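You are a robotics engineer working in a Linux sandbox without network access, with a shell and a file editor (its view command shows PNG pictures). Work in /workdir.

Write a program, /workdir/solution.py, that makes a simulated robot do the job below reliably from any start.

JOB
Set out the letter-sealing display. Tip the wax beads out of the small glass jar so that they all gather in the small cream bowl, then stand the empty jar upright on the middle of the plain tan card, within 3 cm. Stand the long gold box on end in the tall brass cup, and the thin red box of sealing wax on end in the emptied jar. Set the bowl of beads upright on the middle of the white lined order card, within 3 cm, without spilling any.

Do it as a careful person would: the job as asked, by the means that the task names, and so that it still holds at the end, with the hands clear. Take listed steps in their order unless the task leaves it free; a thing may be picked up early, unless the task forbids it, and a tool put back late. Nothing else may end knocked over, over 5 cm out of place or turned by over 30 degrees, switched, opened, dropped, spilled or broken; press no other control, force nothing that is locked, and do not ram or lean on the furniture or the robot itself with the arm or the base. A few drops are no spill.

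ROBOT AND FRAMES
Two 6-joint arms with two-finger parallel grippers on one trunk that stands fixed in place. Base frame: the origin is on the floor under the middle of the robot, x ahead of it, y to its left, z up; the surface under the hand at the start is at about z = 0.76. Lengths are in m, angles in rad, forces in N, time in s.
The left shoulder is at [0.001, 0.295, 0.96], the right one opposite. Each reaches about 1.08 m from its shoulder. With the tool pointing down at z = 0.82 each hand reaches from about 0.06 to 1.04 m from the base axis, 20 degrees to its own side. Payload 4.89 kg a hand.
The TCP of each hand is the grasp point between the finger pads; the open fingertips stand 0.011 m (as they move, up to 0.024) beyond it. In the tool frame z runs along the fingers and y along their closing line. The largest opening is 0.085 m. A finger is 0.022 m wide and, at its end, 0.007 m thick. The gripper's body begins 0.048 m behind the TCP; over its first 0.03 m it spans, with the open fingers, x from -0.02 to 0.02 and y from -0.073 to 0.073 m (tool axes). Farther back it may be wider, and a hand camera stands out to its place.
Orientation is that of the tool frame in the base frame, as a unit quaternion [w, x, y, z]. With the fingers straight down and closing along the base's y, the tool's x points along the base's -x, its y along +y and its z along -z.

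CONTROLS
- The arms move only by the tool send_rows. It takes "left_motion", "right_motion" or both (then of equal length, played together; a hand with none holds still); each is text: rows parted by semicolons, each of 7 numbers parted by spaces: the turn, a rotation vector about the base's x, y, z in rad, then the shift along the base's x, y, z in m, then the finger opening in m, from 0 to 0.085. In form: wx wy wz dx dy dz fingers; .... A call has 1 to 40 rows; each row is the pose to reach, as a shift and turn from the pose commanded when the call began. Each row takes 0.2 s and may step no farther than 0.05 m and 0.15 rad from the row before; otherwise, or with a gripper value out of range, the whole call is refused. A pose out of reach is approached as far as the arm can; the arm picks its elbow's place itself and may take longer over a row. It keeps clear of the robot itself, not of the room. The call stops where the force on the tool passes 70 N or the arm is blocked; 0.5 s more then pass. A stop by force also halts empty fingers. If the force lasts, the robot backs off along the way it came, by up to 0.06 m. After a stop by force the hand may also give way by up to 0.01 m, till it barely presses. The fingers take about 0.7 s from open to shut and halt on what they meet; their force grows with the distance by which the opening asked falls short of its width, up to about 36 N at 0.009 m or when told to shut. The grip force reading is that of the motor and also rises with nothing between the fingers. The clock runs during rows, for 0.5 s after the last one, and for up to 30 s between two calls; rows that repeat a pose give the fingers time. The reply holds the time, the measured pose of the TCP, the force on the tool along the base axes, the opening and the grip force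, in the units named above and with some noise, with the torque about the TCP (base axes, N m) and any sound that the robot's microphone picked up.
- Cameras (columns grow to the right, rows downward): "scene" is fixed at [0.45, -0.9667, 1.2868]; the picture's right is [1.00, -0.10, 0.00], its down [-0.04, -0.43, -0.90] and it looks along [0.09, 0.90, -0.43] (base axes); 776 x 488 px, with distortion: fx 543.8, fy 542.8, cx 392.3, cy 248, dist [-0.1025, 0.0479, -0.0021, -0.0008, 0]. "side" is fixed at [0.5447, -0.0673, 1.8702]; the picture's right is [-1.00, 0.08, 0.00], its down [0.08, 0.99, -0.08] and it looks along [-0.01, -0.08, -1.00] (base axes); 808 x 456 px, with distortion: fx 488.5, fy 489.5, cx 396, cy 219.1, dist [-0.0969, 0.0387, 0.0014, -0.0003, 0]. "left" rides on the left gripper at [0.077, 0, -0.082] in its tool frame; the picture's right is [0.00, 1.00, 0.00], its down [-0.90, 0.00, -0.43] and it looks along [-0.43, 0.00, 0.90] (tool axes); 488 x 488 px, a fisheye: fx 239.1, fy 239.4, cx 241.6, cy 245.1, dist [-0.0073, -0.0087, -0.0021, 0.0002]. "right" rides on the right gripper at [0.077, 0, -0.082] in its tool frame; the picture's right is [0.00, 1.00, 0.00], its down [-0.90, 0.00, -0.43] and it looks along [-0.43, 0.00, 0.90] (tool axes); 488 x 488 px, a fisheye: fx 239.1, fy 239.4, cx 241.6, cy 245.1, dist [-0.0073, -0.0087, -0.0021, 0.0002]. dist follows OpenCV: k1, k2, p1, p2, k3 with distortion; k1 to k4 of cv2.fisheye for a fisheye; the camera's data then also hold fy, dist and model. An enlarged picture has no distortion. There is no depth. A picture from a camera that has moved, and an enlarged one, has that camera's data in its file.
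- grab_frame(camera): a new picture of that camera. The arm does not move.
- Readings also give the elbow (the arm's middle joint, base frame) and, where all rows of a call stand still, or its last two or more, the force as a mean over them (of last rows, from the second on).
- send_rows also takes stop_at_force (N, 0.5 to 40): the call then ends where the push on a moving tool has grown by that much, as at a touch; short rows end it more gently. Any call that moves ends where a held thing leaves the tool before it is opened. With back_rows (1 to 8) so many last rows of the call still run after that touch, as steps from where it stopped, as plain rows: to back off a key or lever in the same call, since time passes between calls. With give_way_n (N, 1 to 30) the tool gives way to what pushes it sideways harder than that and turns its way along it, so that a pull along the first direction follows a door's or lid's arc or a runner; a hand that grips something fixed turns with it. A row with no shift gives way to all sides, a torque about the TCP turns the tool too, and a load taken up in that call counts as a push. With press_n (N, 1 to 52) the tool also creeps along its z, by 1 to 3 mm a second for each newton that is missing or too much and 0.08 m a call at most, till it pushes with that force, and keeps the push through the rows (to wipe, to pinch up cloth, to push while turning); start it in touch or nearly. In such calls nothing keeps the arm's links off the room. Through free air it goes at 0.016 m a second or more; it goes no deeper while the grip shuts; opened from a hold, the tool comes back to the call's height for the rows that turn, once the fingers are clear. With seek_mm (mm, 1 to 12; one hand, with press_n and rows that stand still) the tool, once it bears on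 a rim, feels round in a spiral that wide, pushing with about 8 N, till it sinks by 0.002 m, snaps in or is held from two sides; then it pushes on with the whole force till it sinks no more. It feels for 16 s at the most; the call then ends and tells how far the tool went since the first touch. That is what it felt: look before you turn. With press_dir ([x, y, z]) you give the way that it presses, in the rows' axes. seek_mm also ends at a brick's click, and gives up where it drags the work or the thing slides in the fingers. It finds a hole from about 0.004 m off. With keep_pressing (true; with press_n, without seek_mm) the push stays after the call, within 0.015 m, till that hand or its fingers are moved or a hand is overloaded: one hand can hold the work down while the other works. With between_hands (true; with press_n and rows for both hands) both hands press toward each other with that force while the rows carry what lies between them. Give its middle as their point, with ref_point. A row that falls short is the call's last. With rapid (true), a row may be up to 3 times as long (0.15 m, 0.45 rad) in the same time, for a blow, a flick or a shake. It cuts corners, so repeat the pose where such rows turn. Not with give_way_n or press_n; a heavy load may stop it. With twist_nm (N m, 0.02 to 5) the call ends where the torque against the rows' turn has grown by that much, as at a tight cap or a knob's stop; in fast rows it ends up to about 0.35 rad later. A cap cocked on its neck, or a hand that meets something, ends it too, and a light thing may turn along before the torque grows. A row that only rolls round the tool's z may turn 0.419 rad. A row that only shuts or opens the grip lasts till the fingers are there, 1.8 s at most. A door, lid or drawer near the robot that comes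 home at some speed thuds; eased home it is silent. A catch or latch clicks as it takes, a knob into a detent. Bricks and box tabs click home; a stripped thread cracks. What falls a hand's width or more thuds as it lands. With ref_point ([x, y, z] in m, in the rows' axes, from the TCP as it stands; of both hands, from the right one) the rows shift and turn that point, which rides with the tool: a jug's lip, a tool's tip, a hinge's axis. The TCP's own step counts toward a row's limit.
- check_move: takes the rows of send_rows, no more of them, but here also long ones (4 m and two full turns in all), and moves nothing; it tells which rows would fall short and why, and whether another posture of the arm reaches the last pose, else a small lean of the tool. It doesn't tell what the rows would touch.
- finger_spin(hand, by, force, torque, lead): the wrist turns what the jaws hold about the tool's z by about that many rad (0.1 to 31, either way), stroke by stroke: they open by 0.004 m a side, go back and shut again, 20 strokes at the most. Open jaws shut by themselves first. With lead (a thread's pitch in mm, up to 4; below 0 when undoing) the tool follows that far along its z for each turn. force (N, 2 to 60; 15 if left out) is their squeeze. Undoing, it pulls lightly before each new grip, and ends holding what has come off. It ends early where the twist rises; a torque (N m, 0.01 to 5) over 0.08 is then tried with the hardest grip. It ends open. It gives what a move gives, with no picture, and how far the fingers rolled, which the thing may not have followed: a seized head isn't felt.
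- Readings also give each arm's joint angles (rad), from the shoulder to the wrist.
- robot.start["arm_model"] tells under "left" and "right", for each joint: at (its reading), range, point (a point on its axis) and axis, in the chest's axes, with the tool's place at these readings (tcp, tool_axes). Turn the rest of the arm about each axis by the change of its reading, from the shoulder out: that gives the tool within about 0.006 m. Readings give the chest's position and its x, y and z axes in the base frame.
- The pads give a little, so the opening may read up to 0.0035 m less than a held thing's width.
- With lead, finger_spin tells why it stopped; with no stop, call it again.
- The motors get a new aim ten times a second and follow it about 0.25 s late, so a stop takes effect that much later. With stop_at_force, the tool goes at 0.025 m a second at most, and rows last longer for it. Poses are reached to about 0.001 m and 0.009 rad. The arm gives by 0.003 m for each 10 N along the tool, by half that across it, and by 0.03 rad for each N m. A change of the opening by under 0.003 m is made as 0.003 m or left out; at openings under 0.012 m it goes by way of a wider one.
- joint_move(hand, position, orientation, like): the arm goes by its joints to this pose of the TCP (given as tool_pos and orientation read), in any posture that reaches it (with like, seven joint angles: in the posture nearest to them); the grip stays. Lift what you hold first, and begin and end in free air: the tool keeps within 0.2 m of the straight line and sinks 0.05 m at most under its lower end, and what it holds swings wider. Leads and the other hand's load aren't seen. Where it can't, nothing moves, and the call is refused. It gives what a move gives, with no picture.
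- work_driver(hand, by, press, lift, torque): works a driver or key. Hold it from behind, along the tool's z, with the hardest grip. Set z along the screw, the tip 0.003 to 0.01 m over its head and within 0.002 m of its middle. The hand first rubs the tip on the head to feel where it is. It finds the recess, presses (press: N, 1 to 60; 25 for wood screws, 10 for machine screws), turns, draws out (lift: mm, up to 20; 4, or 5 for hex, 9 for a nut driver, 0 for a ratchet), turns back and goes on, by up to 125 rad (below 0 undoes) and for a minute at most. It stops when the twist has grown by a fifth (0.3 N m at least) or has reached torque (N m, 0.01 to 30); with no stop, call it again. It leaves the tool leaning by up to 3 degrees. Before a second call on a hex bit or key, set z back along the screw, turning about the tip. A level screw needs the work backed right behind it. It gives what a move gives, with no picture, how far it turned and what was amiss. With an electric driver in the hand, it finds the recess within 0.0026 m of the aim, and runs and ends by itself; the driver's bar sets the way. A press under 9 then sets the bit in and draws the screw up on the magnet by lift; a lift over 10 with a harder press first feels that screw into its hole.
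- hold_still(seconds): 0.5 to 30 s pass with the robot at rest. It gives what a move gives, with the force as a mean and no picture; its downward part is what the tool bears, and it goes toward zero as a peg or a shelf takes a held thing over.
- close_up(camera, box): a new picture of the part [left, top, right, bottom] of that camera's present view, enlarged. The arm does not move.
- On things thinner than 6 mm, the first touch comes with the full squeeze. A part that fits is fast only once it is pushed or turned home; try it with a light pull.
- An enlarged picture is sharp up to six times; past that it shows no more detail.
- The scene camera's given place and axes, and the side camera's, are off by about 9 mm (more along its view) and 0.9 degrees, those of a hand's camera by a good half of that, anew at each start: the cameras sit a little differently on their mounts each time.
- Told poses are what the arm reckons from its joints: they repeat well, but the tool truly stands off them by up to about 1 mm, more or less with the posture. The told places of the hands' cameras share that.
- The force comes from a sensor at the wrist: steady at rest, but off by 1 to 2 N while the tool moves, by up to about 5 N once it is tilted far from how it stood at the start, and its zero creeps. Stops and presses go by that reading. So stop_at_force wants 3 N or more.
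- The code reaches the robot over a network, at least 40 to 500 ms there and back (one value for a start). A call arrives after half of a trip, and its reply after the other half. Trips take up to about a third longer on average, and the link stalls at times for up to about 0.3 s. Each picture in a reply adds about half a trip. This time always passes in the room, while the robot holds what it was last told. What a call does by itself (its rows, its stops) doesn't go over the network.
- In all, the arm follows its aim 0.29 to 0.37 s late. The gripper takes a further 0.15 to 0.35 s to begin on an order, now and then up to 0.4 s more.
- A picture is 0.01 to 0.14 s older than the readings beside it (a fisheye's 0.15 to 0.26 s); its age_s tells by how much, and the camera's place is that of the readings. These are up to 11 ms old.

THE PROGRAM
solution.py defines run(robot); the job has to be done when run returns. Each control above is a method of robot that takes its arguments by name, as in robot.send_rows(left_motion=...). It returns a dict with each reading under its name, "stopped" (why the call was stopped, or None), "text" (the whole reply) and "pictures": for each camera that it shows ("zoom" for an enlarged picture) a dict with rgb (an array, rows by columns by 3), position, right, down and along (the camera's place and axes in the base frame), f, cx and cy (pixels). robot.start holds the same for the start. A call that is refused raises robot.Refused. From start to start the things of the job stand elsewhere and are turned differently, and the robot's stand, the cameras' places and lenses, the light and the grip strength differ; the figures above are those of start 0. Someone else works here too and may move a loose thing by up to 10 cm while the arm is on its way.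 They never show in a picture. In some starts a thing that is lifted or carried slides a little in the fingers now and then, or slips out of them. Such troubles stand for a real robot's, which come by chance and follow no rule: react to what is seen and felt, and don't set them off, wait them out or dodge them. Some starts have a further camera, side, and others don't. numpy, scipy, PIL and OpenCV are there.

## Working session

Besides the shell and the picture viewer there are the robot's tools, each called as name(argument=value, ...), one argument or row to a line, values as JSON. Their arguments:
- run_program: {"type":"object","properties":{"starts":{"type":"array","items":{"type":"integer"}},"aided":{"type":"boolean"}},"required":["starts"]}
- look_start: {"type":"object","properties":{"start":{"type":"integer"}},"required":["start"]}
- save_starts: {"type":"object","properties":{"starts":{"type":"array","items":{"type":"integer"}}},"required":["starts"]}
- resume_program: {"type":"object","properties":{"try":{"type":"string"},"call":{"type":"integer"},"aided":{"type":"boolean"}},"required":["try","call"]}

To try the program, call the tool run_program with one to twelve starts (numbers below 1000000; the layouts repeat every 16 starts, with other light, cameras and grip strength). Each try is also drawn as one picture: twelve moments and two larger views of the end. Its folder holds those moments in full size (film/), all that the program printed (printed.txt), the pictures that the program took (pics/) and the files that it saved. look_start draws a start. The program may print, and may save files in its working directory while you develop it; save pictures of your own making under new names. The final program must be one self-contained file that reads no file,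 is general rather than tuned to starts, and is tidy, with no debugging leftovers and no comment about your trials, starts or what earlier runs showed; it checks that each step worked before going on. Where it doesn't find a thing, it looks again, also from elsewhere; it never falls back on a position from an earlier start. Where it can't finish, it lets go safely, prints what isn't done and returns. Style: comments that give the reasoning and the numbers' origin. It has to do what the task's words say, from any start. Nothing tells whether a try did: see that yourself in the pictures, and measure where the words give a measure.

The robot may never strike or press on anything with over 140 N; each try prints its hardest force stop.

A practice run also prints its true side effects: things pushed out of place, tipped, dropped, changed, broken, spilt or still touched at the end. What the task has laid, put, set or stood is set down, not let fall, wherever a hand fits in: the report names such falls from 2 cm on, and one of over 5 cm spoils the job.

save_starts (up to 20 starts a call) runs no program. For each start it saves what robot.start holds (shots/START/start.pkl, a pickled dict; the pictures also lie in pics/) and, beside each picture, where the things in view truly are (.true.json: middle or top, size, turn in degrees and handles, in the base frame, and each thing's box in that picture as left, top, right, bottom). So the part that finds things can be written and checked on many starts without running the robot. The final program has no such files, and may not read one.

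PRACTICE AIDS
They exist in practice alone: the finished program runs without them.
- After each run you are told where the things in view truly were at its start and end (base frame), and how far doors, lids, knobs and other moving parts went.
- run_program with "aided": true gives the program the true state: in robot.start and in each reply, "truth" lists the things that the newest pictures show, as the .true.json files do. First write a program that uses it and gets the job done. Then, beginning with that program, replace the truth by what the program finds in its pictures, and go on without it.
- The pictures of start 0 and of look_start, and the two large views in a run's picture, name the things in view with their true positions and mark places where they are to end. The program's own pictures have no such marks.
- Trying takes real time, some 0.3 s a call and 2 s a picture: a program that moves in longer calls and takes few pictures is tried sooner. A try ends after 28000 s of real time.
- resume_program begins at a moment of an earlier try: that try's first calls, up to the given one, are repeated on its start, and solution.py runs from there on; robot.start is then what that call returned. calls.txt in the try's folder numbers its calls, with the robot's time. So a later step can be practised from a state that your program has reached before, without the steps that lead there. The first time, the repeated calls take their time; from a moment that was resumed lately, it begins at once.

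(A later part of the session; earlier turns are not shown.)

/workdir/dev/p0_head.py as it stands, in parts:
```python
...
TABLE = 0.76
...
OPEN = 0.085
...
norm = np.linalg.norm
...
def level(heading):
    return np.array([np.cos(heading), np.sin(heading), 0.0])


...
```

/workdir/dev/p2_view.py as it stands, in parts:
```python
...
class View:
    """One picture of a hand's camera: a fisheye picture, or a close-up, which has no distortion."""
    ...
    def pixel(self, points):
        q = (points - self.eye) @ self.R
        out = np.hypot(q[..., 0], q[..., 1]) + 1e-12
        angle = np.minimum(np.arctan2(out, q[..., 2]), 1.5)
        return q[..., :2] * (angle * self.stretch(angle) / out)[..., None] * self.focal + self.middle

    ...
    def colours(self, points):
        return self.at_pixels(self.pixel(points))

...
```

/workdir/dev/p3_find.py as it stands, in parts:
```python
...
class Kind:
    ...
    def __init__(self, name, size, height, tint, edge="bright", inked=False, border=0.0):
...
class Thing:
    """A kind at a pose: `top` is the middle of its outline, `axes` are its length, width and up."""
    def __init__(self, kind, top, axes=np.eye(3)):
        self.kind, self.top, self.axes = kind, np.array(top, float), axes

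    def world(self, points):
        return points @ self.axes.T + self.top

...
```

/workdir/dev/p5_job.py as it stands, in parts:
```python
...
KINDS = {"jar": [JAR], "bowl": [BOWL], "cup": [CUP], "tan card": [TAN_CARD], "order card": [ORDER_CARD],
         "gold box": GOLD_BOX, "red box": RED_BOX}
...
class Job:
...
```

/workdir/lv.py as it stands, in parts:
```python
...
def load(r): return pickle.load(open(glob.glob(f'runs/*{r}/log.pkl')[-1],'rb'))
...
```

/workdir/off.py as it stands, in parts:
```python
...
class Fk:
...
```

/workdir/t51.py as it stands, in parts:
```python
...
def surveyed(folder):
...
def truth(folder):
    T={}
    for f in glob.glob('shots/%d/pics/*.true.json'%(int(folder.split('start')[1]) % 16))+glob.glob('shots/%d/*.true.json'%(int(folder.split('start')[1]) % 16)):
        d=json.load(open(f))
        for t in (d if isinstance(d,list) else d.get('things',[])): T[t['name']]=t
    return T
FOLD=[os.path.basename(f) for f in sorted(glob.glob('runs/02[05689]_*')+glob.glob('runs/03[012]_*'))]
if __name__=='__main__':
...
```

```bash
cd /workdir; cat off.py; ls runs | grep -E '^0(2[0-9]|3[0-9])_' | tr '\n' ' '; ls runs/033_start204 runs/033_start204/pics | head -40; cat runs/033_start204/log.txt | head -40
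```

```text
# offline job from a run's survey pictures
import os; os.environ['OMP_NUM_THREADS']='1'
import sys, json, glob, pickle
src=''.join(open(f'/workdir/dev/{f}.py').read() for f in ['p0_head','p2_view','p3_find','p1_arm','p4_plan','p5_job'])
exec(src)
def note(*a,**k): pass
np.set_printoptions(precision=4, suppress=True, linewidth=170)
class Fk:
    Refused=Exception
    def __init__(s,st): s.start=st
def offline(folder):
    st = pickle.load(open('/workdir/shots/%d/start.pkl' % (int(folder.split('start')[1]) % 16), 'rb'))
    job = Job(Fk(st)); views = []
    for arm in job.arms:
        own = []
        for f in sorted(glob.glob('/workdir/runs/%s/pics/*_%s.json' % (folder, arm.side)))[1:10]:
            pic = json.load(open(f)); pic['rgb'] = cv2.imread(f[:-4] + 'png')[..., ::-1]
            own.append(View(pic, arm.camera, np.zeros(6), OPEN))
        arm.mount = calibrate(own); views += own
    job.take_in(views); job.views=views
    return job
def jar_done(job):
    job.poured = True; job.things['jar'] = Thing(JAR, job.things['tan card'].top + JAR.height * UP)
020_start100 020_start112 020_start117 020_start118 020_start120 020_start121 020_start123 020_start124 020_start125 020_start127 021_start100 022_start100 023_start100 024_start100 025_start128 025_start129 025_start130 025_start131 025_start132 025_start133 025_start134 025_start135 025_start136 025_start137 025_start138 025_start139 026_start139 026_start140 026_start141 026_start142 026_start143 026_start144 026_start145 026_start146 026_start147 026_start148 026_start149 026_start150 027_start142 028_start151 028_start152 028_start153 028_start154 028_start155 028_start156 028_start157 028_start158 028_start159 028_start160 028_start161 028_start162 029_start168 029_start169 029_start170 029_start171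 029_start172 029_start173 029_start174 029_start175 029_start176 029_start177 029_start178 029_start179 030_start180 030_start181 030_start182 030_start183 030_start184 030_start185 030_start186 030_start187 030_start188 030_start189 030_start190 030_start191 031_start180 031_start181 031_start182 031_start183 031_start184 031_start185 031_start186 031_start187 031_start188 031_start189 031_start190 031_start191 032_start192 032_start193 032_start194 032_start195 032_start196 032_start197 032_start198 032_start199 032_start200 032_start201 032_start202 032_start203 033_start204 033_start205 033_start206 033_start207 033_start208 033_start209 033_start210 033_start211 033_start212 033_start213 033_start214 033_start215 runs/033_start204:
calls.txt
film
film.png
log.pkl
log.txt
pics
printed.txt
solution.py

runs/033_start204/pics:
000_left.json
000_left.png
000_right.json
000_right.png
000_scene.json
000_scene.png
000_side.json
000_side.png
005_right.json
005_right.png
009_right.json
009_right.png
012_right.json
012_right.png
016_right.json
016_right.png
020_right.json
020_right.png
025_right.json
025_right.png
029_right.json
029_right.png
033_right.json
033_right.png
036_right.json
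036_right.png
041_left.json
041_left.png
045_left.json
#58 t105 found jar [ 0.276  -0.1841  0.8025] s0.77
#58 t105 found bowl [ 0.2919 -0.0443  0.7845] s0.93
#58 t105 found cup [ 0.9749 -0.0289  0.764 ] s0.98
#58 t105 found tan card [0.499  0.0787 0.7605] s1.00
#58 t105 found order card [ 0.4387 -0.4589  0.7605] s0.23
#58 t105 found gold box [0.816  0.1318 0.7755] s1.00
#58 t105 found red box [0.8109 0.1713 0.783 ] s1.00
#63 t138 seek jar [ 0.2777 -0.1827  0.8025] s1.00
#67 t143 seek order card [ 0.4385 -0.458   0.7605] s0.21
#71 t149 seek order card [ 0.4385 -0.458   0.7605] s0.21
#75 t155 seek order card [ 0.2499 -0.4297  0.7605] s0.22
#79 t161 seek order card [ 0.4385 -0.458   0.7605] s0.21
#83 t168 seek order card [ 0.4385 -0.4581  0.7605] s0.21
#87 t174 seek order card [ 0.4385 -0.458   0.7605] s0.21
#91 t181 seek order card [ 0.4384 -0.4581  0.7605] s0.21
#95 t189 seek order card [ 0.4384 -0.4581  0.7605] s0.21
#99 t198 seek order card [ 0.4384 -0.4581  0.7605] s0.21
#103 t208 seek order card [ 0.4384 -0.4581  0.7605] s0.21
#107 t216 seek order card [ 0.4384 -0.4581  0.7605] s0.21
#111 t225 seek order card [ 0.4384 -0.4581  0.7605] s0.21
#115 t236 seek order card [ 0.4384 -0.4581  0.7605] s0.21
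#119 t244 seek order card [ 0.4384 -0.4581  0.7605] s0.21
#124 t260 seek order card [ 0.4384 -0.4581  0.7605] s0.21
#124 t260 TROUBLE the order card isn't to be seen
#130 t274 seek order card [ 0.4386 -0.4583  0.7605] s0.20
#134 t280 seek order card [ 0.4386 -0.4583  0.7605] s0.20
#138 t286 seek order card [ 0.4115 -0.6319  0.7605] s0.20
#142 t292 seek order card [ 0.4115 -0.6319  0.7605] s0.20
#146 t299 seek order card [ 0.4115 -0.6319  0.7605] s0.20
#150 t305 seek order card [ 0.4115 -0.6319  0.7605] s0.20
#154 t312 seek order card [ 0.4386 -0.4584  0.7605] s0.20
#158 t320 seek order card [ 0.4386 -0.4584  0.7605] s0.20
#162 t328 seek order card [ 0.4386 -0.4584  0.7605] s0.20
#166 t338 seek order card [ 0.4386 -0.4584  0.7605] s0.20
#170 t347 seek order card [ 0.6996 -0.1541  0.7605] s0.20
#174 t356 seek order card [ 0.6996 -0.1541  0.7605] s0.20
#178 t366 seek order card [ 0.6996 -0.1541  0.7605] s0.20
#182 t375 seek order card [ 0.6996 -0.1541  0.7605] s0.20
#187 t391 seek order card [ 0.6996 -0.1541  0.7605] s0.20
#187 t391 TROUBLE the order card isn't to be seen
```

```bash
cd /workdir; python - <<'E'
import cv2, glob, numpy as np
rows=[]
for f in ['033_start204','033_start205','033_start206','033_start207']:
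    ims=[]
    for side in ('right','left'):
        fs=sorted(glob.glob('runs/%s/pics/*_%s.png'%(f,side)))
        ims+= [cv2.resize(cv2.imread(fs[k]),(366,366)) for k in (1,5)]
    rows.append(np.hstack(ims))
cv2.imwrite('v/a.png',np.vstack(rows))
E
```

```text
(no output)
```

View /workdir/v/a.png

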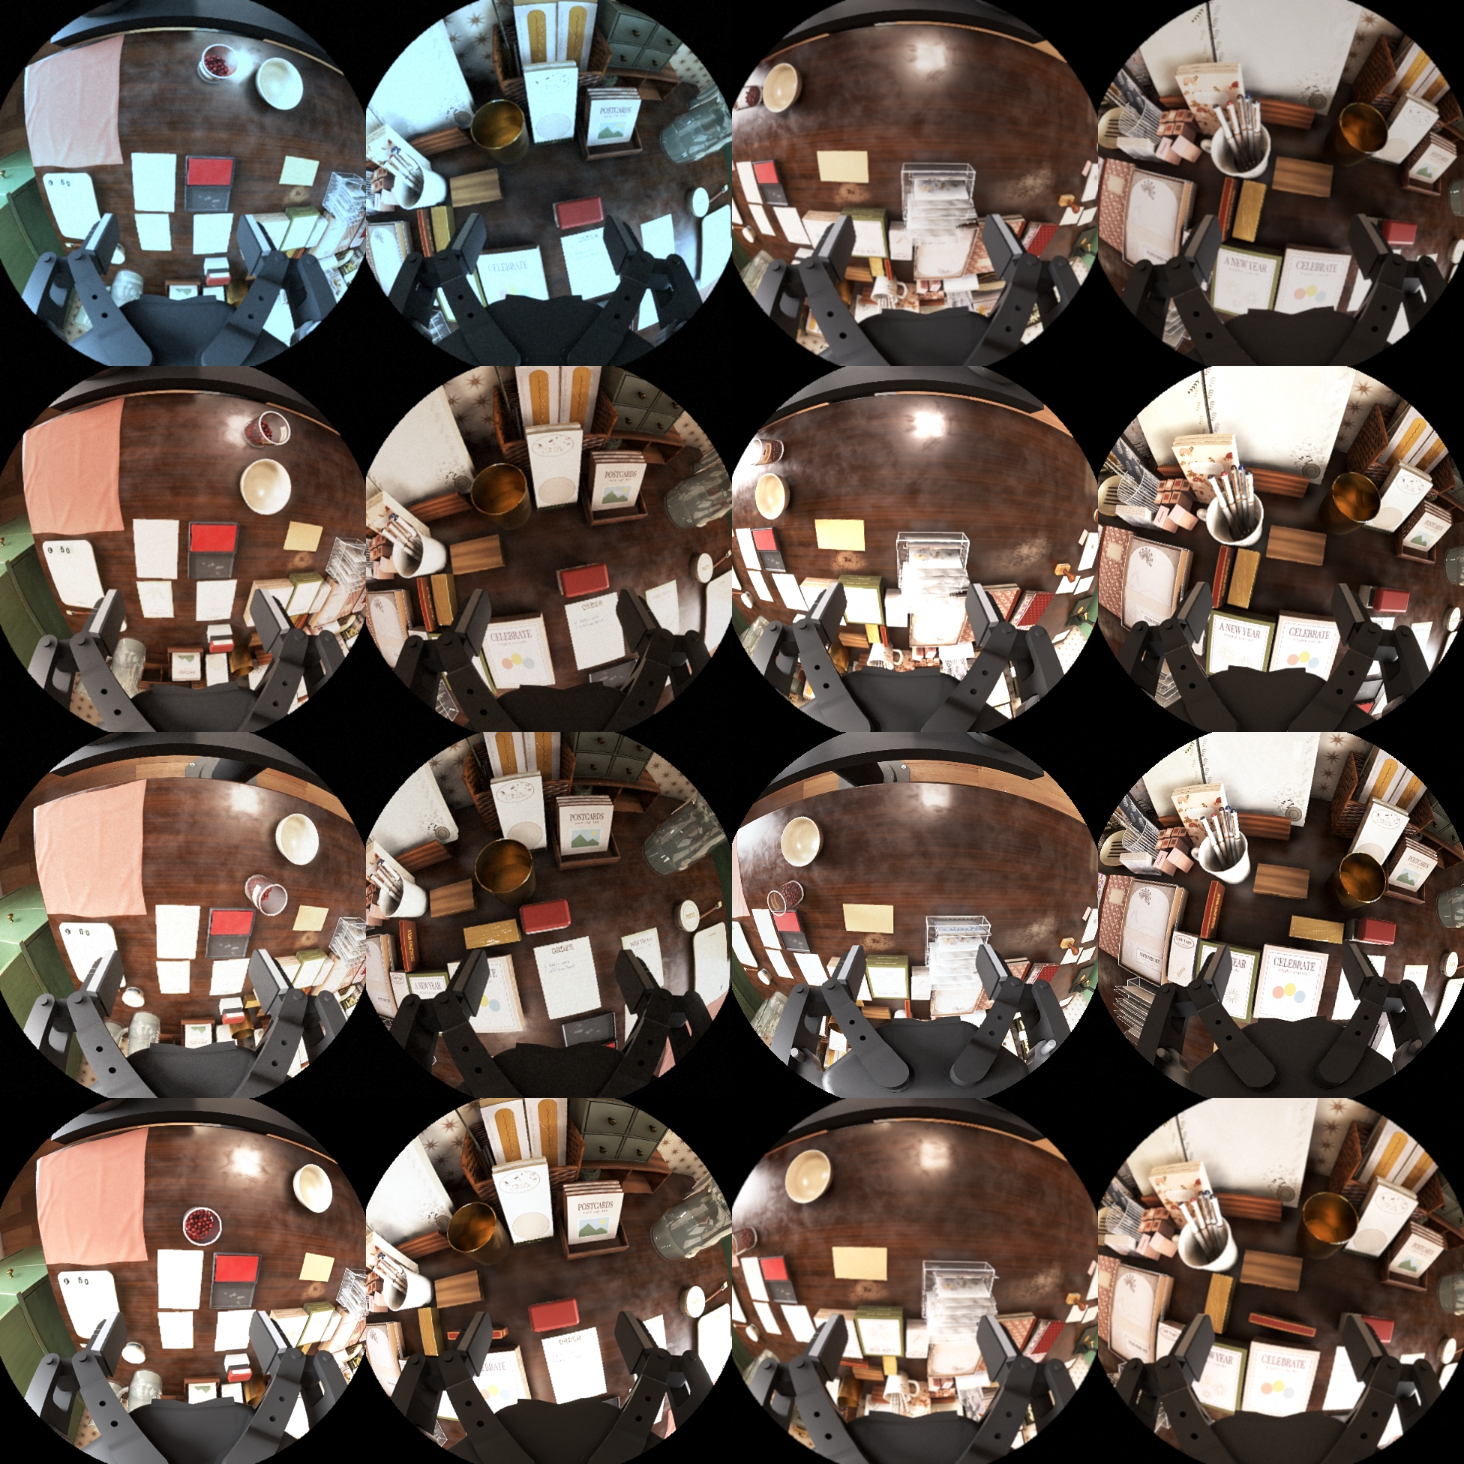

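```bash
cd /workdir; cat > t59.py <<'E'
from t51 import *
FOLD=[os.path.basename(f) for f in sorted(glob.glob('runs/02[05689]_*')+glob.glob('runs/03[023]_*'))]
out=[]
for folder in FOLD:
    st = pickle.load(open('/workdir/shots/%d/start.pkl' % (int(folder.split('start')[1]) % 16), 'rb'))
    job = Job(Fk(st))
    for arm in job.arms:
        own=[]
        for f in sorted(glob.glob('/workdir/runs/%s/pics/*_%s.json' % (folder, arm.side)))[1:10]:
            own.append(cv2.imread(f[:-4] + 'png')[..., ::-1].astype(np.float32))
        if len(own)<9: continue
        im=np.array(own); rows,cols=im.shape[1:3]
        off=np.hypot(*np.meshgrid(np.arange(cols)-cols/2,np.arange(rows)-rows/2))
        px=im[:,off<0.45*cols].reshape(-1,3)
        palm=im[:,int(.88*rows):int(.95*rows),int(.44*cols):int(.56*cols)].reshape(-1,3).mean(0)
        top=np.percentile(px,99.5,axis=0)
        ok=(px.max(1)<245)&(px.mean(1)>150)
        hi=np.median(px[ok]/px[ok][:,1:2],axis=0)
        ok=(px.max(1)<245)
        mean=px[ok].mean(0)
        out.append((folder,arm.side,rows,*palm,*top,*hi,*mean,(px.max(1)>250).mean()))
        print(folder,arm.side[0],rows,'palm %3.0f %.2f %.2f'%(palm[1],palm[0]/palm[1],palm[2]/palm[1]),'top',top.astype(int),'hi %.2f %.2f'%(hi[0],hi[2]),'mean %3.0f %.2f %.2f'%(mean[1],mean[0]/mean[1],mean[2]/mean[1]),'clip %.2f'%out[-1][-1],flush=True)
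pickle.dump(out,open('t59.pkl','wb'))
E
python t59.py > t59.txt; wc -l t59.txt; sort -k6 -n t59.txt | (head -14; echo; tail -10); echo;  sort -k7 -n t59.txt | (head -8); echo; sort -k7 -n t59.txt | tail -8
```

```text
188 t59.txt
033_start204 r 488 palm  53 0.77 1.18 top [225 255 255] hi 0.88 1.05 mean  82 0.98 1.02 clip 0.18
025_start129 l 488 palm  58 0.84 1.11 top [214 247 255] hi 0.90 1.05 mean  91 0.99 0.98 clip 0.05
028_start157 l 488 palm  54 0.95 1.09 top [248 255 255] hi 1.00 1.04 mean  89 1.10 0.98 clip 0.07
030_start184 l 488 palm  46 0.97 1.06 top [205 208 212] hi 0.99 1.01 mean  79 1.10 0.95 clip 0.00
030_start186 l 488 palm  64 0.98 1.04 top [255 255 255] hi 1.00 1.01 mean  94 1.13 0.94 clip 0.05
030_start187 l 488 palm  58 0.98 1.01 top [255 255 255] hi 1.02 0.97 mean  95 1.14 0.91 clip 0.06
026_start145 l 488 palm  62 1.00 1.03 top [254 255 255] hi 1.03 0.98 mean 100 1.14 0.92 clip 0.03
030_start191 l 488 palm  65 1.00 1.05 top [255 255 255] hi 1.02 1.01 mean  93 1.14 0.95 clip 0.03
020_start124 l 488 palm  64 1.01 1.05 top [255 255 255] hi 1.04 1.01 mean  92 1.16 0.95 clip 0.05
026_start142 l 488 palm  66 1.01 1.02 top [252 251 252] hi 1.03 1.00 mean  96 1.16 0.93 clip 0.01
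030_start190 l 488 palm  58 1.01 1.05 top [252 252 253] hi 1.02 1.00 mean  92 1.16 0.94 clip 0.01
025_start133 l 488 palm  77 1.02 0.98 top [255 255 255] hi 1.07 0.93 mean  84 1.25 0.84 clip 0.20
028_start160 l 488 palm  61 1.02 1.02 top [248 246 245] hi 1.04 1.00 mean  90 1.15 0.94 clip 0.00
028_start162 l 488 palm  67 1.02 1.01 top [255 255 255] hi 1.04 1.00 mean  95 1.15 0.93 clip 0.02

032_start200 r 488 palm  37 1.14 0.95 top [225 221 219] hi 1.02 0.99 mean  83 1.24 0.89 clip 0.00
020_start112 l 488 palm  62 1.15 0.92 top [255 240 226] hi 1.13 0.92 mean  92 1.30 0.84 clip 0.02
020_start118 r 488 palm  54 1.15 0.95 top [255 246 240] hi 1.09 0.95 mean  89 1.31 0.88 clip 0.04
026_start147 r 488 palm  42 1.15 0.93 top [255 255 254] hi 1.07 0.95 mean  89 1.29 0.86 clip 0.07
032_start196 r 488 palm  52 1.15 0.93 top [255 255 255] hi 1.09 0.93 mean  84 1.32 0.85 clip 0.08
033_start205 r 488 palm  50 1.15 0.91 top [255 255 250] hi 1.06 0.94 mean  91 1.28 0.85 clip 0.04
029_start174 r 488 palm  52 1.16 0.89 top [255 255 255] hi 1.13 0.88 mean  77 1.40 0.79 clip 0.18
028_start158 l 488 palm  79 1.17 0.93 top [255 246 239] hi 1.11 0.94 mean  89 1.29 0.86 clip 0.03
025_start133 r 488 palm  35 1.18 0.89 top [255 251 242] hi 1.08 0.93 mean  86 1.30 0.84 clip 0.03
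033_start213 r 488 palm  49 1.18 0.91 top [255 255 255] hi 1.13 0.91 mean  75 1.37 0.82 clip 0.16

025_start133 r 488 palm  35 1.18 0.89 top [255 251 242] hi 1.08 0.93 mean  86 1.30 0.84 clip 0.03
029_start174 r 488 palm  52 1.16 0.89 top [255 255 255] hi 1.13 0.88 mean  77 1.40 0.79 clip 0.18
020_start123 r 488 palm  51 1.10 0.91 top [255 255 255] hi 1.06 0.92 mean  84 1.28 0.82 clip 0.11
033_start205 r 488 palm  50 1.15 0.91 top [255 255 250] hi 1.06 0.94 mean  91 1.28 0.85 clip 0.04
033_start213 r 488 palm  49 1.18 0.91 top [255 255 255] hi 1.13 0.91 mean  75 1.37 0.82 clip 0.16
020_start112 l 488 palm  62 1.15 0.92 top [255 240 226] hi 1.13 0.92 mean  92 1.30 0.84 clip 0.02
025_start138 r 488 palm  49 1.13 0.92 top [255 255 255] hi 1.09 0.91 mean  86 1.33 0.82 clip 0.12
029_start173 r 488 palm  45 1.13 0.92 top [255 255 253] hi 1.14 0.87 mean  78 1.35 0.81 clip 0.13

030_start190 l 488 palm  58 1.01 1.05 top [252 252 253] hi 1.02 1.00 mean  92 1.16 0.94 clip 0.01
030_start191 l 488 palm  65 1.00 1.05 top [255 255 255] hi 1.02 1.01 mean  93 1.14 0.95 clip 0.03
020_start117 l 488 palm  58 1.05 1.06 top [250 249 255] hi 1.04 1.03 mean  88 1.18 0.96 clip 0.02
030_start184 l 488 palm  46 0.97 1.06 top [205 208 212] hi 0.99 1.01 mean  79 1.10 0.95 clip 0.00
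032_start202 l 488 palm  59 1.02 1.06 top [254 254 255] hi 1.04 1.01 mean  95 1.17 0.95 clip 0.02
028_start157 l 488 palm  54 0.95 1.09 top [248 255 255] hi 1.00 1.04 mean  89 1.10 0.98 clip 0.07
025_start129 l 488 palm  58 0.84 1.11 top [214 247 255] hi 0.90 1.05 mean  91 0.99 0.98 clip 0.05
033_start204 r 488 palm  53 0.77 1.18 top [225 255 255] hi 0.88 1.05 mean  82 0.98 1.02 clip 0.18
```

```bash
cd /workdir; cat > t60.py <<'E'
import cv2, glob, numpy as np
np.set_printoptions(precision=2, suppress=True, linewidth=170)
for folder,side in (('033_start204','right'),('030_start188','right'),('029_start172','right'),('025_start129','left'),('026_start145','left'),('028_start157','left'),('029_start174','right'),('030_start190','right')):
    im=np.array([cv2.imread(f)[...,::-1] for f in sorted(glob.glob('runs/%s/pics/*_%s.png'%(folder,side)))[1:10]]).astype(float)
    off=np.hypot(*np.meshgrid(np.arange(488)-244,np.arange(488)-244))
    px=im[:,off<.45*488].reshape(-1,3)
    q=[5,20,40,55,65,70,75,80,85,90,95,99,99.9]
    P=np.percentile(px,q,axis=0)
    print(folder,side); print(P.T.astype(int)); print(P[:,0]/P[:,1]); print(P[:,2]/P[:,1])
E
python t60.py; python - <<'E'
import pickle, numpy as np
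o=pickle.load(open('/workdir/t59.pkl','rb'))
np.set_printoptions(precision=3, suppress=True, linewidth=170)
for side in ('right','left'):
    a=np.array([r[3:] for r in o if r[1]==side])
    palm=a[:,[0,2]]/a[:,1:2]; mean=a[:,[9,11]]/a[:,10:11]; hi=a[:,[6,8]]
    for n,x in (('palm',palm),('mean',mean),('hi',hi)): print(side,n,np.percentile(x,[0,2,10,50,90,98,100],axis=0).T)
    print('palm/mean',np.percentile(palm/mean,[0,2,10,50,90,98,100],axis=0).T)
print(set(r[2] for r in o))
E
```

```text
033_start204 right
[[ 25  45  69  88 116 143 175 195 202 208 217 224 228]
 [ 27  47  67  86 117 149 186 224 252 254 255 255 255]
 [ 26  46  66  90 123 156 194 238 253 255 255 255 255]]
[0.93 0.96 1.03 1.02 0.99 0.96 0.94 0.87 0.8  0.82 0.85 0.88 0.89]
[0.96 0.98 0.99 1.05 1.05 1.05 1.04 1.06 1.   1.   1.   1.   1.  ]
030_start188 right
[[ 39  66  96 122 162 197 232 249 254 255 255 255 255]
 [ 27  47  66  86 120 153 183 221 246 254 255 255 255]
 [ 17  35  51  71 101 131 158 198 233 248 254 255 255]]
[1.44 1.4  1.45 1.42 1.35 1.29 1.27 1.13 1.03 1.   1.   1.   1.  ]
[0.63 0.74 0.77 0.83 0.84 0.86 0.86 0.9  0.95 0.98 1.   1.   1.  ]
029_start172 right
[[ 31  54  81 103 134 168 207 224 232 240 249 255 255]
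 [ 21  38  55  73 101 130 162 201 225 235 246 255 255]
 [ 14  30  45  63  90 117 147 189 223 238 251 255 255]]
[1.48 1.42 1.47 1.41 1.33 1.29 1.28 1.11 1.03 1.02 1.01 1.   1.  ]
[0.67 0.79 0.82 0.86 0.89 0.9  0.91 0.94 0.99 1.01 1.02 1.   1.  ]
025_start129 left
[[ 20  38  63  88 120 139 160 176 190 198 205 212 217]
 [ 17  35  56  82 117 140 167 192 209 224 234 244 250]
 [ 14  33  53  77 112 137 168 191 215 236 250 255 255]]
[1.18 1.09 1.12 1.07 1.03 0.99 0.96 0.92 0.91 0.88 0.88 0.87 0.87]
[0.82 0.94 0.95 0.94 0.96 0.98 1.01 0.99 1.03 1.05 1.07 1.05 1.02]
026_start145 left
[[ 28  49  78 112 149 171 193 209 221 231 241 253 255]
 [ 20  37  59  90 128 152 177 198 214 226 239 254 255]
 [ 14  31  52  78 115 140 165 188 208 224 238 254 255]]
[1.4  1.32 1.32 1.24 1.16 1.12 1.09 1.06 1.03 1.02 1.01 1.   1.  ]
[0.7  0.84 0.88 0.87 0.9  0.92 0.93 0.95 0.97 0.99 1.   1.   1.  ]
028_start157 left
[[ 25  44  69  96 129 149 176 201 216 227 235 245 251]
 [ 20  37  58  82 115 137 166 196 215 231 243 255 255]
 [ 18  34  55  80 112 136 163 197 221 241 254 255 255]]
[1.25 1.19 1.19 1.17 1.12 1.09 1.06 1.03 1.   0.98 0.97 0.96 0.98]
[0.9  0.92 0.95 0.98 0.97 0.99 0.98 1.01 1.03 1.04 1.05 1.   1.  ]
029_start174 right
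[[ 36  67 100 127 160 190 229 247 253 255 255 255 255]
 [ 25  45  65  86 113 143 181 204 234 244 254 255 255]
 [ 15  31  48  68  92 118 149 173 216 232 246 255 255]]
[1.44 1.49 1.54 1.48 1.42 1.33 1.27 1.21 1.08 1.05 1.   1.   1.  ]
[0.6  0.69 0.74 0.79 0.81 0.83 0.82 0.85 0.92 0.95 0.97 1.   1.  ]
030_start190 right
[[ 25  51  80 101 129 157 195 215 225 232 241 251 255]
 [ 19  38  58  75 101 126 152 181 217 230 241 252 255]
 [ 15  32  49  70  95 118 141 169 213 231 243 254 255]]
[1.32 1.34 1.38 1.35 1.28 1.25 1.28 1.19 1.04 1.01 1.   1.   1.  ]
[0.79 0.84 0.84 0.93 0.94 0.94 0.93 0.93 0.98 1.   1.01 1.01 1.  ]
right palm [[0.766 1.035 1.058 1.091 1.137 1.163 1.178]
 [0.886 0.905 0.923 0.957 1.002 1.022 1.177]]
right mean [[0.978 1.177 1.203 1.258 1.327 1.378 1.397]
 [0.785 0.809 0.827 0.875 0.913 0.938 1.017]]
right hi [[0.876 1.007 1.02  1.052 1.099 1.135 1.16 ]
 [0.866 0.883 0.909 0.953 0.987 1.01  1.049]]
palm/mean [[0.784 0.819 0.831 0.866 0.902 0.914 0.922]
 [1.057 1.06  1.072 1.099 1.13  1.147 1.157]]
left palm [[0.838 0.963 1.016 1.056 1.097 1.143 1.171]
 [0.923 0.928 0.943 0.989 1.039 1.064 1.11 ]]
left mean [[0.993 1.103 1.145 1.197 1.274 1.325 1.348]
 [0.813 0.836 0.85  0.906 0.938 0.966 0.983]]
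left hi [[0.899 0.995 1.025 1.059 1.102 1.137 1.148]
 [0.901 0.914 0.935 0.971 1.    1.03  1.045]]
palm/mean [[0.813 0.821 0.852 0.88  0.902 0.912 0.928]
 [1.06  1.062 1.076 1.101 1.119 1.151 1.17 ]]
{488}
```

```bash
cd /workdir; sed -i "s/glob.glob('runs\/03\[012\]_\*')/glob.glob('runs\/03[023]_*')/" t51.py; cat > t61.py <<'E'
from t51 import *
out=[]
for folder in FOLD[int(sys.argv[1])::2]:
    try: views=surveyed(folder)
    except Exception as e: print(folder,e); continue
    T=truth(folder)
    for side,own in (('right',views[:9]),('left',views[9:])):
        for name,tn in (('gold box','gold sticker box'),('red box','sealing wax box'),('order card','order card'),('jar','wax bead jar'),('bowl','small bowl'),('cup','brass cup'),('tan card','kraft card')):
            kind=KINDS[name][0]; c=np.array(T[tn].get('centre',T[tn].get('top')))
            th=Thing(kind,[*c[:2],TABLE+kind.height])
            pts=th.world(kind.inside) if kind.round else th.world(np.array([[r*level(a) for a in np.linspace(0,6.28,30)] for r in np.linspace(.3,1,3)*min(kind.size)*.3]))
            for v in sorted(own,key=lambda v:norm(v.eye[:2]-c[:2]))[:3]:
                rgb,free=v.colours(pts)
                if free.mean()>.6 and norm(v.eye[:2]-c[:2])<.22: out.append((folder,side,name,np.median(rgb[free],axis=0)))
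pickle.dump(out,open('t61_%s.pkl'%sys.argv[1],'wb'))
E
(python t61.py 0 & python t61.py 1; wait); cat > t62.py <<'E'
import pickle, numpy as np
np.set_printoptions(precision=2, suppress=True, linewidth=170)
S={(r[0],r[1]):np.array(r[3:]) for r in pickle.load(open('t59.pkl','rb'))}
D=pickle.load(open('t61_0.pkl','rb'))+pickle.load(open('t61_1.pkl','rb'))
ref={'none':lambda a:np.ones(3),'palm':lambda a:a[:3]/a[1]/[1.075,1,.973],'mean':lambda a:a[9:12]/a[10]/[1.228,1,.89],
 'both':lambda a:np.sqrt(a[:3]/a[1]/[1.075,1,.973]*a[9:12]/a[10]/[1.228,1,.89]),'hi':lambda a:a[6:9]/[1.055,1,.962]}
for name in ('gold box','red box','order card','tan card','bowl','cup','jar'):
    print(name)
    for k,f in ref.items():
        x=[]
        for folder,side,n,c in D:
            if n!=name: continue
            rgb=c/f(S[folder,side]); w=np.clip((c-225)/30,0,1)*(k!='none'); rgb=rgb+w*(rgb.max()-rgb)+1
            x.append((rgb[1]/rgb[0],rgb[2]/rgb[1]))
        x=np.array(x); print('  %-5s'%k,len(x),*np.percentile(x,[0,1,10,50,90,99,100],axis=0).T,np.std(np.log(x),0)*100)
for r in D:
    if r[0]=='033_start204' and r[1]=='right': print(r)
E
python t62.py
```

```text
gold box
  none  362 [0.65 0.67 0.69 0.73 0.8  0.86 0.98] [0.5  0.51 0.53 0.56 0.6  0.63 0.67] [5.49 4.9 ]
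  palm  362 [0.64 0.67 0.69 0.72 0.78 0.82 0.88] [0.52 0.52 0.53 0.56 0.59 0.62 0.64] [4.93 4.06]
  mean  362 [0.66 0.66 0.69 0.73 0.79 0.84 0.94] [0.52 0.52 0.54 0.56 0.6  0.62 0.64] [5.7 4.1]
  both  362 [0.66 0.67 0.69 0.72 0.78 0.83 0.91] [0.52 0.52 0.53 0.56 0.59 0.62 0.64] [5.14 3.97]
  hi    362 [0.64 0.68 0.7  0.73 0.79 0.83 0.92] [0.52 0.52 0.54 0.56 0.59 0.62 0.64] [5.   4.03]
red box
  none  324 [0.31 0.31 0.33 0.35 0.43 0.51 0.53] [0.66 0.68 0.73 0.79 0.89 0.95 0.99] [11.23  7.71]
  palm  324 [0.3  0.32 0.33 0.35 0.42 0.49 0.53] [0.68 0.7  0.74 0.78 0.87 0.91 0.92] [10.25  6.28]
  mean  324 [0.3  0.31 0.32 0.35 0.43 0.5  0.54] [0.69 0.71 0.74 0.79 0.87 0.91 0.93] [10.56  6.29]
  both  324 [0.3  0.31 0.33 0.35 0.42 0.5  0.53] [0.69 0.71 0.74 0.79 0.87 0.9  0.93] [10.32  6.22]
  hi    324 [0.31 0.32 0.33 0.35 0.44 0.51 0.54] [0.69 0.69 0.74 0.79 0.88 0.91 0.95] [10.96  6.6 ]
order card
  none  306 [0.94 0.95 0.98 1.   1.01 1.03 1.26] [0.95 0.95 0.97 1.   1.01 1.03 1.04] [2.5  1.57]
  palm  306 [0.97 0.97 0.99 1.   1.01 1.03 1.06] [0.96 0.96 0.99 1.   1.01 1.04 1.05] [1.03 1.27]
  mean  306 [0.94 0.96 0.98 1.   1.01 1.02 1.03] [0.96 0.97 0.98 1.   1.01 1.03 1.05] [1.15 1.21]
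  both  306 [0.95 0.96 0.99 1.   1.01 1.02 1.03] [0.96 0.96 0.99 1.   1.01 1.03 1.04] [0.92 1.14]
  hi    306 [0.96 0.96 0.98 1.   1.   1.01 1.05] [0.96 0.97 0.98 1.   1.   1.02 1.04] [1.16 1.08]
tan card
  none  446 [0.78 0.79 0.83 0.88 0.95 1.02 1.19] [0.66 0.68 0.71 0.76 0.82 0.87 0.95] [5.49 5.39]
  palm  446 [0.8  0.8  0.83 0.88 0.96 1.   1.  ] [0.69 0.7  0.72 0.75 0.8  0.85 0.9 ] [5.29 4.05]
  mean  446 [0.78 0.8  0.83 0.88 0.98 1.   1.  ] [0.69 0.71 0.73 0.76 0.8  0.88 0.95] [5.86 4.27]
  both  446 [0.79 0.8  0.83 0.88 0.97 1.   1.  ] [0.7  0.71 0.73 0.76 0.8  0.86 0.92] [5.46 4.04]
  hi    446 [0.79 0.81 0.84 0.89 0.97 1.   1.  ] [0.68 0.7  0.73 0.76 0.8  0.87 0.94] [5.34 4.42]
bowl
  none  258 [0.81 0.82 0.86 0.91 0.96 1.08 1.25] [0.74 0.77 0.81 0.85 0.91 0.97 1.05] [5.24 4.92]
  palm  258 [0.82 0.83 0.85 0.91 0.97 1.   1.01] [0.75 0.77 0.8  0.85 0.9  0.97 1.02] [4.77 4.85]
  mean  258 [0.82 0.82 0.84 0.91 0.99 1.   1.01] [0.78 0.79 0.81 0.86 0.91 0.99 1.  ] [5.53 4.76]
  both  258 [0.82 0.83 0.85 0.91 0.98 1.   1.  ] [0.78 0.79 0.81 0.86 0.91 0.98 1.  ] [5.03 4.68]
  hi    258 [0.81 0.83 0.87 0.9  0.98 1.   1.04] [0.76 0.79 0.81 0.85 0.91 0.98 1.  ] [4.5  4.55]
cup
  none  226 [0.46 0.46 0.48 0.52 0.58 0.63 0.88] [0.18 0.21 0.24 0.29 0.36 0.4  0.44] [ 7.77 16.34]
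  palm  226 [0.46 0.47 0.49 0.53 0.58 0.63 0.63] [0.18 0.21 0.24 0.29 0.35 0.4  0.41] [ 6.8  15.62]
  mean  226 [0.45 0.45 0.48 0.53 0.59 0.66 0.7 ] [0.18 0.21 0.24 0.29 0.36 0.4  0.42] [ 8.07 16.14]
  both  226 [0.45 0.46 0.48 0.53 0.58 0.65 0.66] [0.18 0.21 0.24 0.29 0.36 0.4  0.42] [ 7.32 15.86]
  hi    226 [0.46 0.46 0.49 0.53 0.58 0.65 0.73] [0.18 0.21 0.24 0.29 0.36 0.41 0.42] [ 7.17 16.17]
jar
  none  214 [0.41 0.43 0.46 0.56 0.73 0.8  0.84] [0.8  0.82 0.86 0.91 0.98 1.01 1.11] [16.29  5.18]
  palm  214 [0.42 0.43 0.47 0.57 0.74 0.81 0.82] [0.83 0.85 0.88 0.92 0.97 1.   1.01] [15.7   3.84]
  mean  214 [0.43 0.44 0.48 0.58 0.73 0.82 0.87] [0.83 0.86 0.88 0.93 0.98 1.01 1.02] [15.82  4.12]
  both  214 [0.43 0.44 0.48 0.57 0.73 0.81 0.84] [0.83 0.86 0.88 0.92 0.97 1.   1.01] [15.69  3.87]
  hi    214 [0.42 0.43 0.47 0.56 0.72 0.79 0.85] [0.82 0.85 0.87 0.92 0.98 1.01 1.02] [15.99  4.43]
('033_start204', 'right', 'gold box', array([163.78, 159.77, 106.72], dtype=float32))
('033_start204', 'right', 'order card', array([221.74, 254.38, 254.34], dtype=float32))
('033_start204', 'right', 'order card', array([202.68, 254.7 , 254.78], dtype=float32))
('033_start204', 'right', 'order card', array([201.46, 254.65, 254.8 ], dtype=float32))
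('033_start204', 'right', 'jar', array([122.36, 100.89, 112.53], dtype=float32))
('033_start204', 'right', 'bowl', array([201.42, 239.41, 237.51], dtype=float32))
('033_start204', 'right', 'bowl', array([190.74, 238.8 , 249.94], dtype=float32))
('033_start204', 'right', 'cup', array([41.63, 36.35, 15.62], dtype=float32))
('033_start204', 'right', 'tan card', array([214.23, 254.59, 241.57], dtype=float32))
('033_start204', 'right', 'tan card', array([193.55, 220.38, 192.69], dtype=float32))
```

```bash
cd /workdir; cat > t63.py <<'E'
from t51 import *
out={}
for folder in FOLD:
    st = pickle.load(open('/workdir/shots/%d/start.pkl' % (int(folder.split('start')[1]) % 16), 'rb'))
    job = Job(Fk(st))
    for arm in job.arms:
        c=[]
        for f in sorted(glob.glob('/workdir/runs/%s/pics/*_%s.json' % (folder, arm.side)))[0:10]:
            pic = json.load(open(f)); pic['rgb'] = cv2.imread(f[:-4] + 'png')[..., ::-1]
            v=View.__new__(View); View.mask=lambda s:setattr(s,'free',np.ones(s.rgb.shape[:2],np.float32)); v.__init__(pic, arm.camera, np.zeros(6), OPEN)
            y,z=np.meshgrid(np.linspace(-.008,.008,40),np.linspace(-.068,-.06,20))
            pts=np.dstack([0*y+.02,y,z])@v.tool_axes.T+v.tool_at
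            px=v.pixel(pts); c.append(v.colours(pts)[0].mean((0,1)))
        out[folder,arm.side]=np.array(c)
    print(folder,px.min((0,1)),px.max((0,1)),v.focal,v.middle) if folder[-1] in '05' else 0
pickle.dump(out,open('t63.pkl','wb'))
E
python t63.py; cat >> t62.py <<'E'
P=pickle.load(open('t63.pkl','rb'))
print()
for k,g in (('first',lambda c:c[0]),('survey',lambda c:c[1:].mean(0)),('median',lambda c:np.median(c[1:]/c[1:,1:2],0))):
    A=np.array([g(c)/g(c)[1] for c in P.values()]); m=np.median(A,0); print(k,m*100,np.percentile(A,[0,2,10,90,98,100],axis=0).T[[0,2]])
    for name in ('gold box','red box','order card','tan card','bowl','cup','jar'):
        x=[]
        for folder,side,n,c in D:
            if n!=name: continue
            a=g(P[folder,side]); rgb=c/(a/a[1]/m); w=np.clip((c-225)/30,0,1); rgb=rgb+w*(rgb.max()-rgb)+1
            x.append((rgb[1]/rgb[0],rgb[2]/rgb[1]))
        x=np.array(x); print('  %-11s'%name,len(x),*np.percentile(x,[0,1,10,50,90,99,100],axis=0).T,np.std(np.log(x),0)*100)
E
python t62.py | tail -28
```

```text
020_start100 [206.8514 422.3542] [280.4827 453.1662] [239.1 239.4] [241.6 245.1]
020_start120 [204.2085 419.9177] [277.7124 450.615 ] [239.1 239.4] [241.6 245.1]
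020_start125 [204.8955 421.0883] [278.3741 451.7288] [239.1 239.4] [241.6 245.1]
025_start130 [203.2234 422.8059] [275.9343 453.2171] [239.1 239.4] [241.6 245.1]
025_start135 [202.4951 421.578 ] [275.5891 452.2208] [239.1 239.4] [241.6 245.1]
026_start140 [201.7363 422.6105] [274.551  453.2114] [239.1 239.4] [241.6 245.1]
026_start145 [202.4901 429.6926] [277.4459 461.0159] [239.1 239.4] [241.6 245.1]
026_start150 [202.1716 421.7971] [276.0087 452.7706] [239.1 239.4] [241.6 245.1]
028_start155 [204.6275 421.6022] [278.4094 452.4109] [239.1 239.4] [241.6 245.1]
028_start160 [202.6082 422.2998] [275.5454 452.8102] [239.1 239.4] [241.6 245.1]
029_start170 [202.7109 422.9948] [275.7725 453.5583] [239.1 239.4] [241.6 245.1]
029_start175 [201.9202 420.8096] [275.1235 451.4947] [239.1 239.4] [241.6 245.1]
030_start180 [206.8514 422.3542] [280.4827 453.1662] [239.1 239.4] [241.6 245.1]
030_start185 [203.6009 421.2985] [277.1961 452.0264] [239.1 239.4] [241.6 245.1]
030_start190 [205.7793 419.6224] [279.3437 450.2872] [239.1 239.4] [241.6 245.1]
032_start195 [204.4863 421.3806] [276.1046 451.3003] [239.1 239.4] [241.6 245.1]
032_start200 [204.2085 419.9177] [277.7124 450.615 ] [239.1 239.4] [241.6 245.1]
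033_start205 [204.8955 421.0883] [278.3741 451.7288] [239.1 239.4] [241.6 245.1]
033_start210 [203.2234 422.8059] [275.9343 453.2171] [239.1 239.4] [241.6 245.1]
033_start215 [202.4951 421.578 ] [275.5891 452.2208] [239.1 239.4] [241.6 245.1]

first [105.24 100.    99.95] [[0.74 0.97 1.02 1.1  1.13 1.16]
 [0.92 0.93 0.96 1.05 1.08 1.22]]
  gold box    362 [0.66 0.68 0.69 0.73 0.79 0.82 0.85] [0.53 0.53 0.54 0.56 0.59 0.62 0.62] [4.64 3.6 ]
  red box     324 [0.31 0.31 0.33 0.35 0.43 0.5  0.54] [0.67 0.69 0.74 0.79 0.89 0.92 0.94] [10.7   6.74]
  order card  306 [0.96 0.96 0.98 1.   1.   1.03 1.03] [0.94 0.95 0.98 1.   1.   1.03 1.03] [1.07 1.42]
  tan card    446 [0.79 0.8  0.84 0.88 0.96 1.   1.  ] [0.68 0.69 0.72 0.76 0.81 0.87 0.92] [5.37 4.54]
  bowl        258 [0.82 0.84 0.86 0.91 0.97 1.   1.  ] [0.77 0.77 0.81 0.85 0.9  0.94 1.02] [4.33 4.19]
  cup         226 [0.46 0.47 0.49 0.52 0.57 0.62 0.64] [0.18 0.21 0.24 0.29 0.36 0.39 0.4 ] [ 6.39 15.23]
  jar         214 [0.41 0.42 0.46 0.56 0.73 0.8  0.83] [0.82 0.84 0.87 0.91 0.96 0.98 1.  ] [16.03  3.81]
survey [107.57 100.    97.1 ] [[0.77 0.98 1.03 1.13 1.16 1.18]
 [0.89 0.91 0.93 1.03 1.06 1.18]]
  gold box    362 [0.64 0.67 0.69 0.73 0.78 0.82 0.9 ] [0.52 0.52 0.53 0.56 0.59 0.62 0.63] [4.96 4.01]
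  red box     324 [0.3  0.32 0.33 0.35 0.42 0.49 0.53] [0.68 0.7  0.74 0.78 0.87 0.9  0.92] [10.29  6.31]
  order card  306 [0.97 0.97 0.99 1.   1.01 1.03 1.06] [0.95 0.96 0.98 1.   1.01 1.03 1.04] [1.03 1.29]
  tan card    446 [0.8  0.8  0.83 0.88 0.96 1.   1.  ] [0.69 0.7  0.72 0.75 0.79 0.85 0.9 ] [5.3  4.05]
  bowl        258 [0.82 0.83 0.85 0.91 0.97 1.   1.01] [0.75 0.77 0.8  0.85 0.9  0.96 1.02] [4.74 4.81]
  cup         226 [0.46 0.47 0.49 0.53 0.58 0.63 0.63] [0.18 0.21 0.24 0.29 0.35 0.39 0.41] [ 6.77 15.59]
  jar         214 [0.42 0.43 0.47 0.57 0.74 0.81 0.82] [0.84 0.85 0.87 0.92 0.97 0.99 1.01] [15.69  3.82]
median [111.76 100.    94.81] [[0.79 0.99 1.05 1.2  1.24 1.26]
 [0.82 0.84 0.87 1.02 1.06 1.12]]
  gold box    362 [0.63 0.66 0.68 0.72 0.78 0.84 0.87] [0.51 0.51 0.52 0.55 0.6  0.63 0.64] [5.83 5.48]
  red box     324 [0.3  0.31 0.32 0.35 0.42 0.48 0.51] [0.67 0.7  0.72 0.78 0.85 0.89 0.9 ] [10.04  5.91]
  order card  306 [0.95 0.95 0.99 1.   1.03 1.06 1.1 ] [0.96 0.96 1.   1.   1.04 1.07 1.11] [1.75 2.01]
  tan card    446 [0.78 0.79 0.82 0.88 0.97 1.   1.  ] [0.67 0.69 0.71 0.75 0.81 0.85 0.88] [5.99 5.01]
  bowl        258 [0.81 0.81 0.84 0.92 0.99 1.01 1.04] [0.72 0.75 0.79 0.87 0.93 1.   1.02] [5.93 6.66]
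  cup         226 [0.45 0.46 0.48 0.53 0.59 0.63 0.65] [0.18 0.21 0.23 0.29 0.36 0.4  0.43] [ 7.73 16.41]
  jar         214 [0.43 0.44 0.49 0.58 0.75 0.82 0.84] [0.82 0.84 0.88 0.95 1.   1.03 1.05] [15.6  4.8]
```

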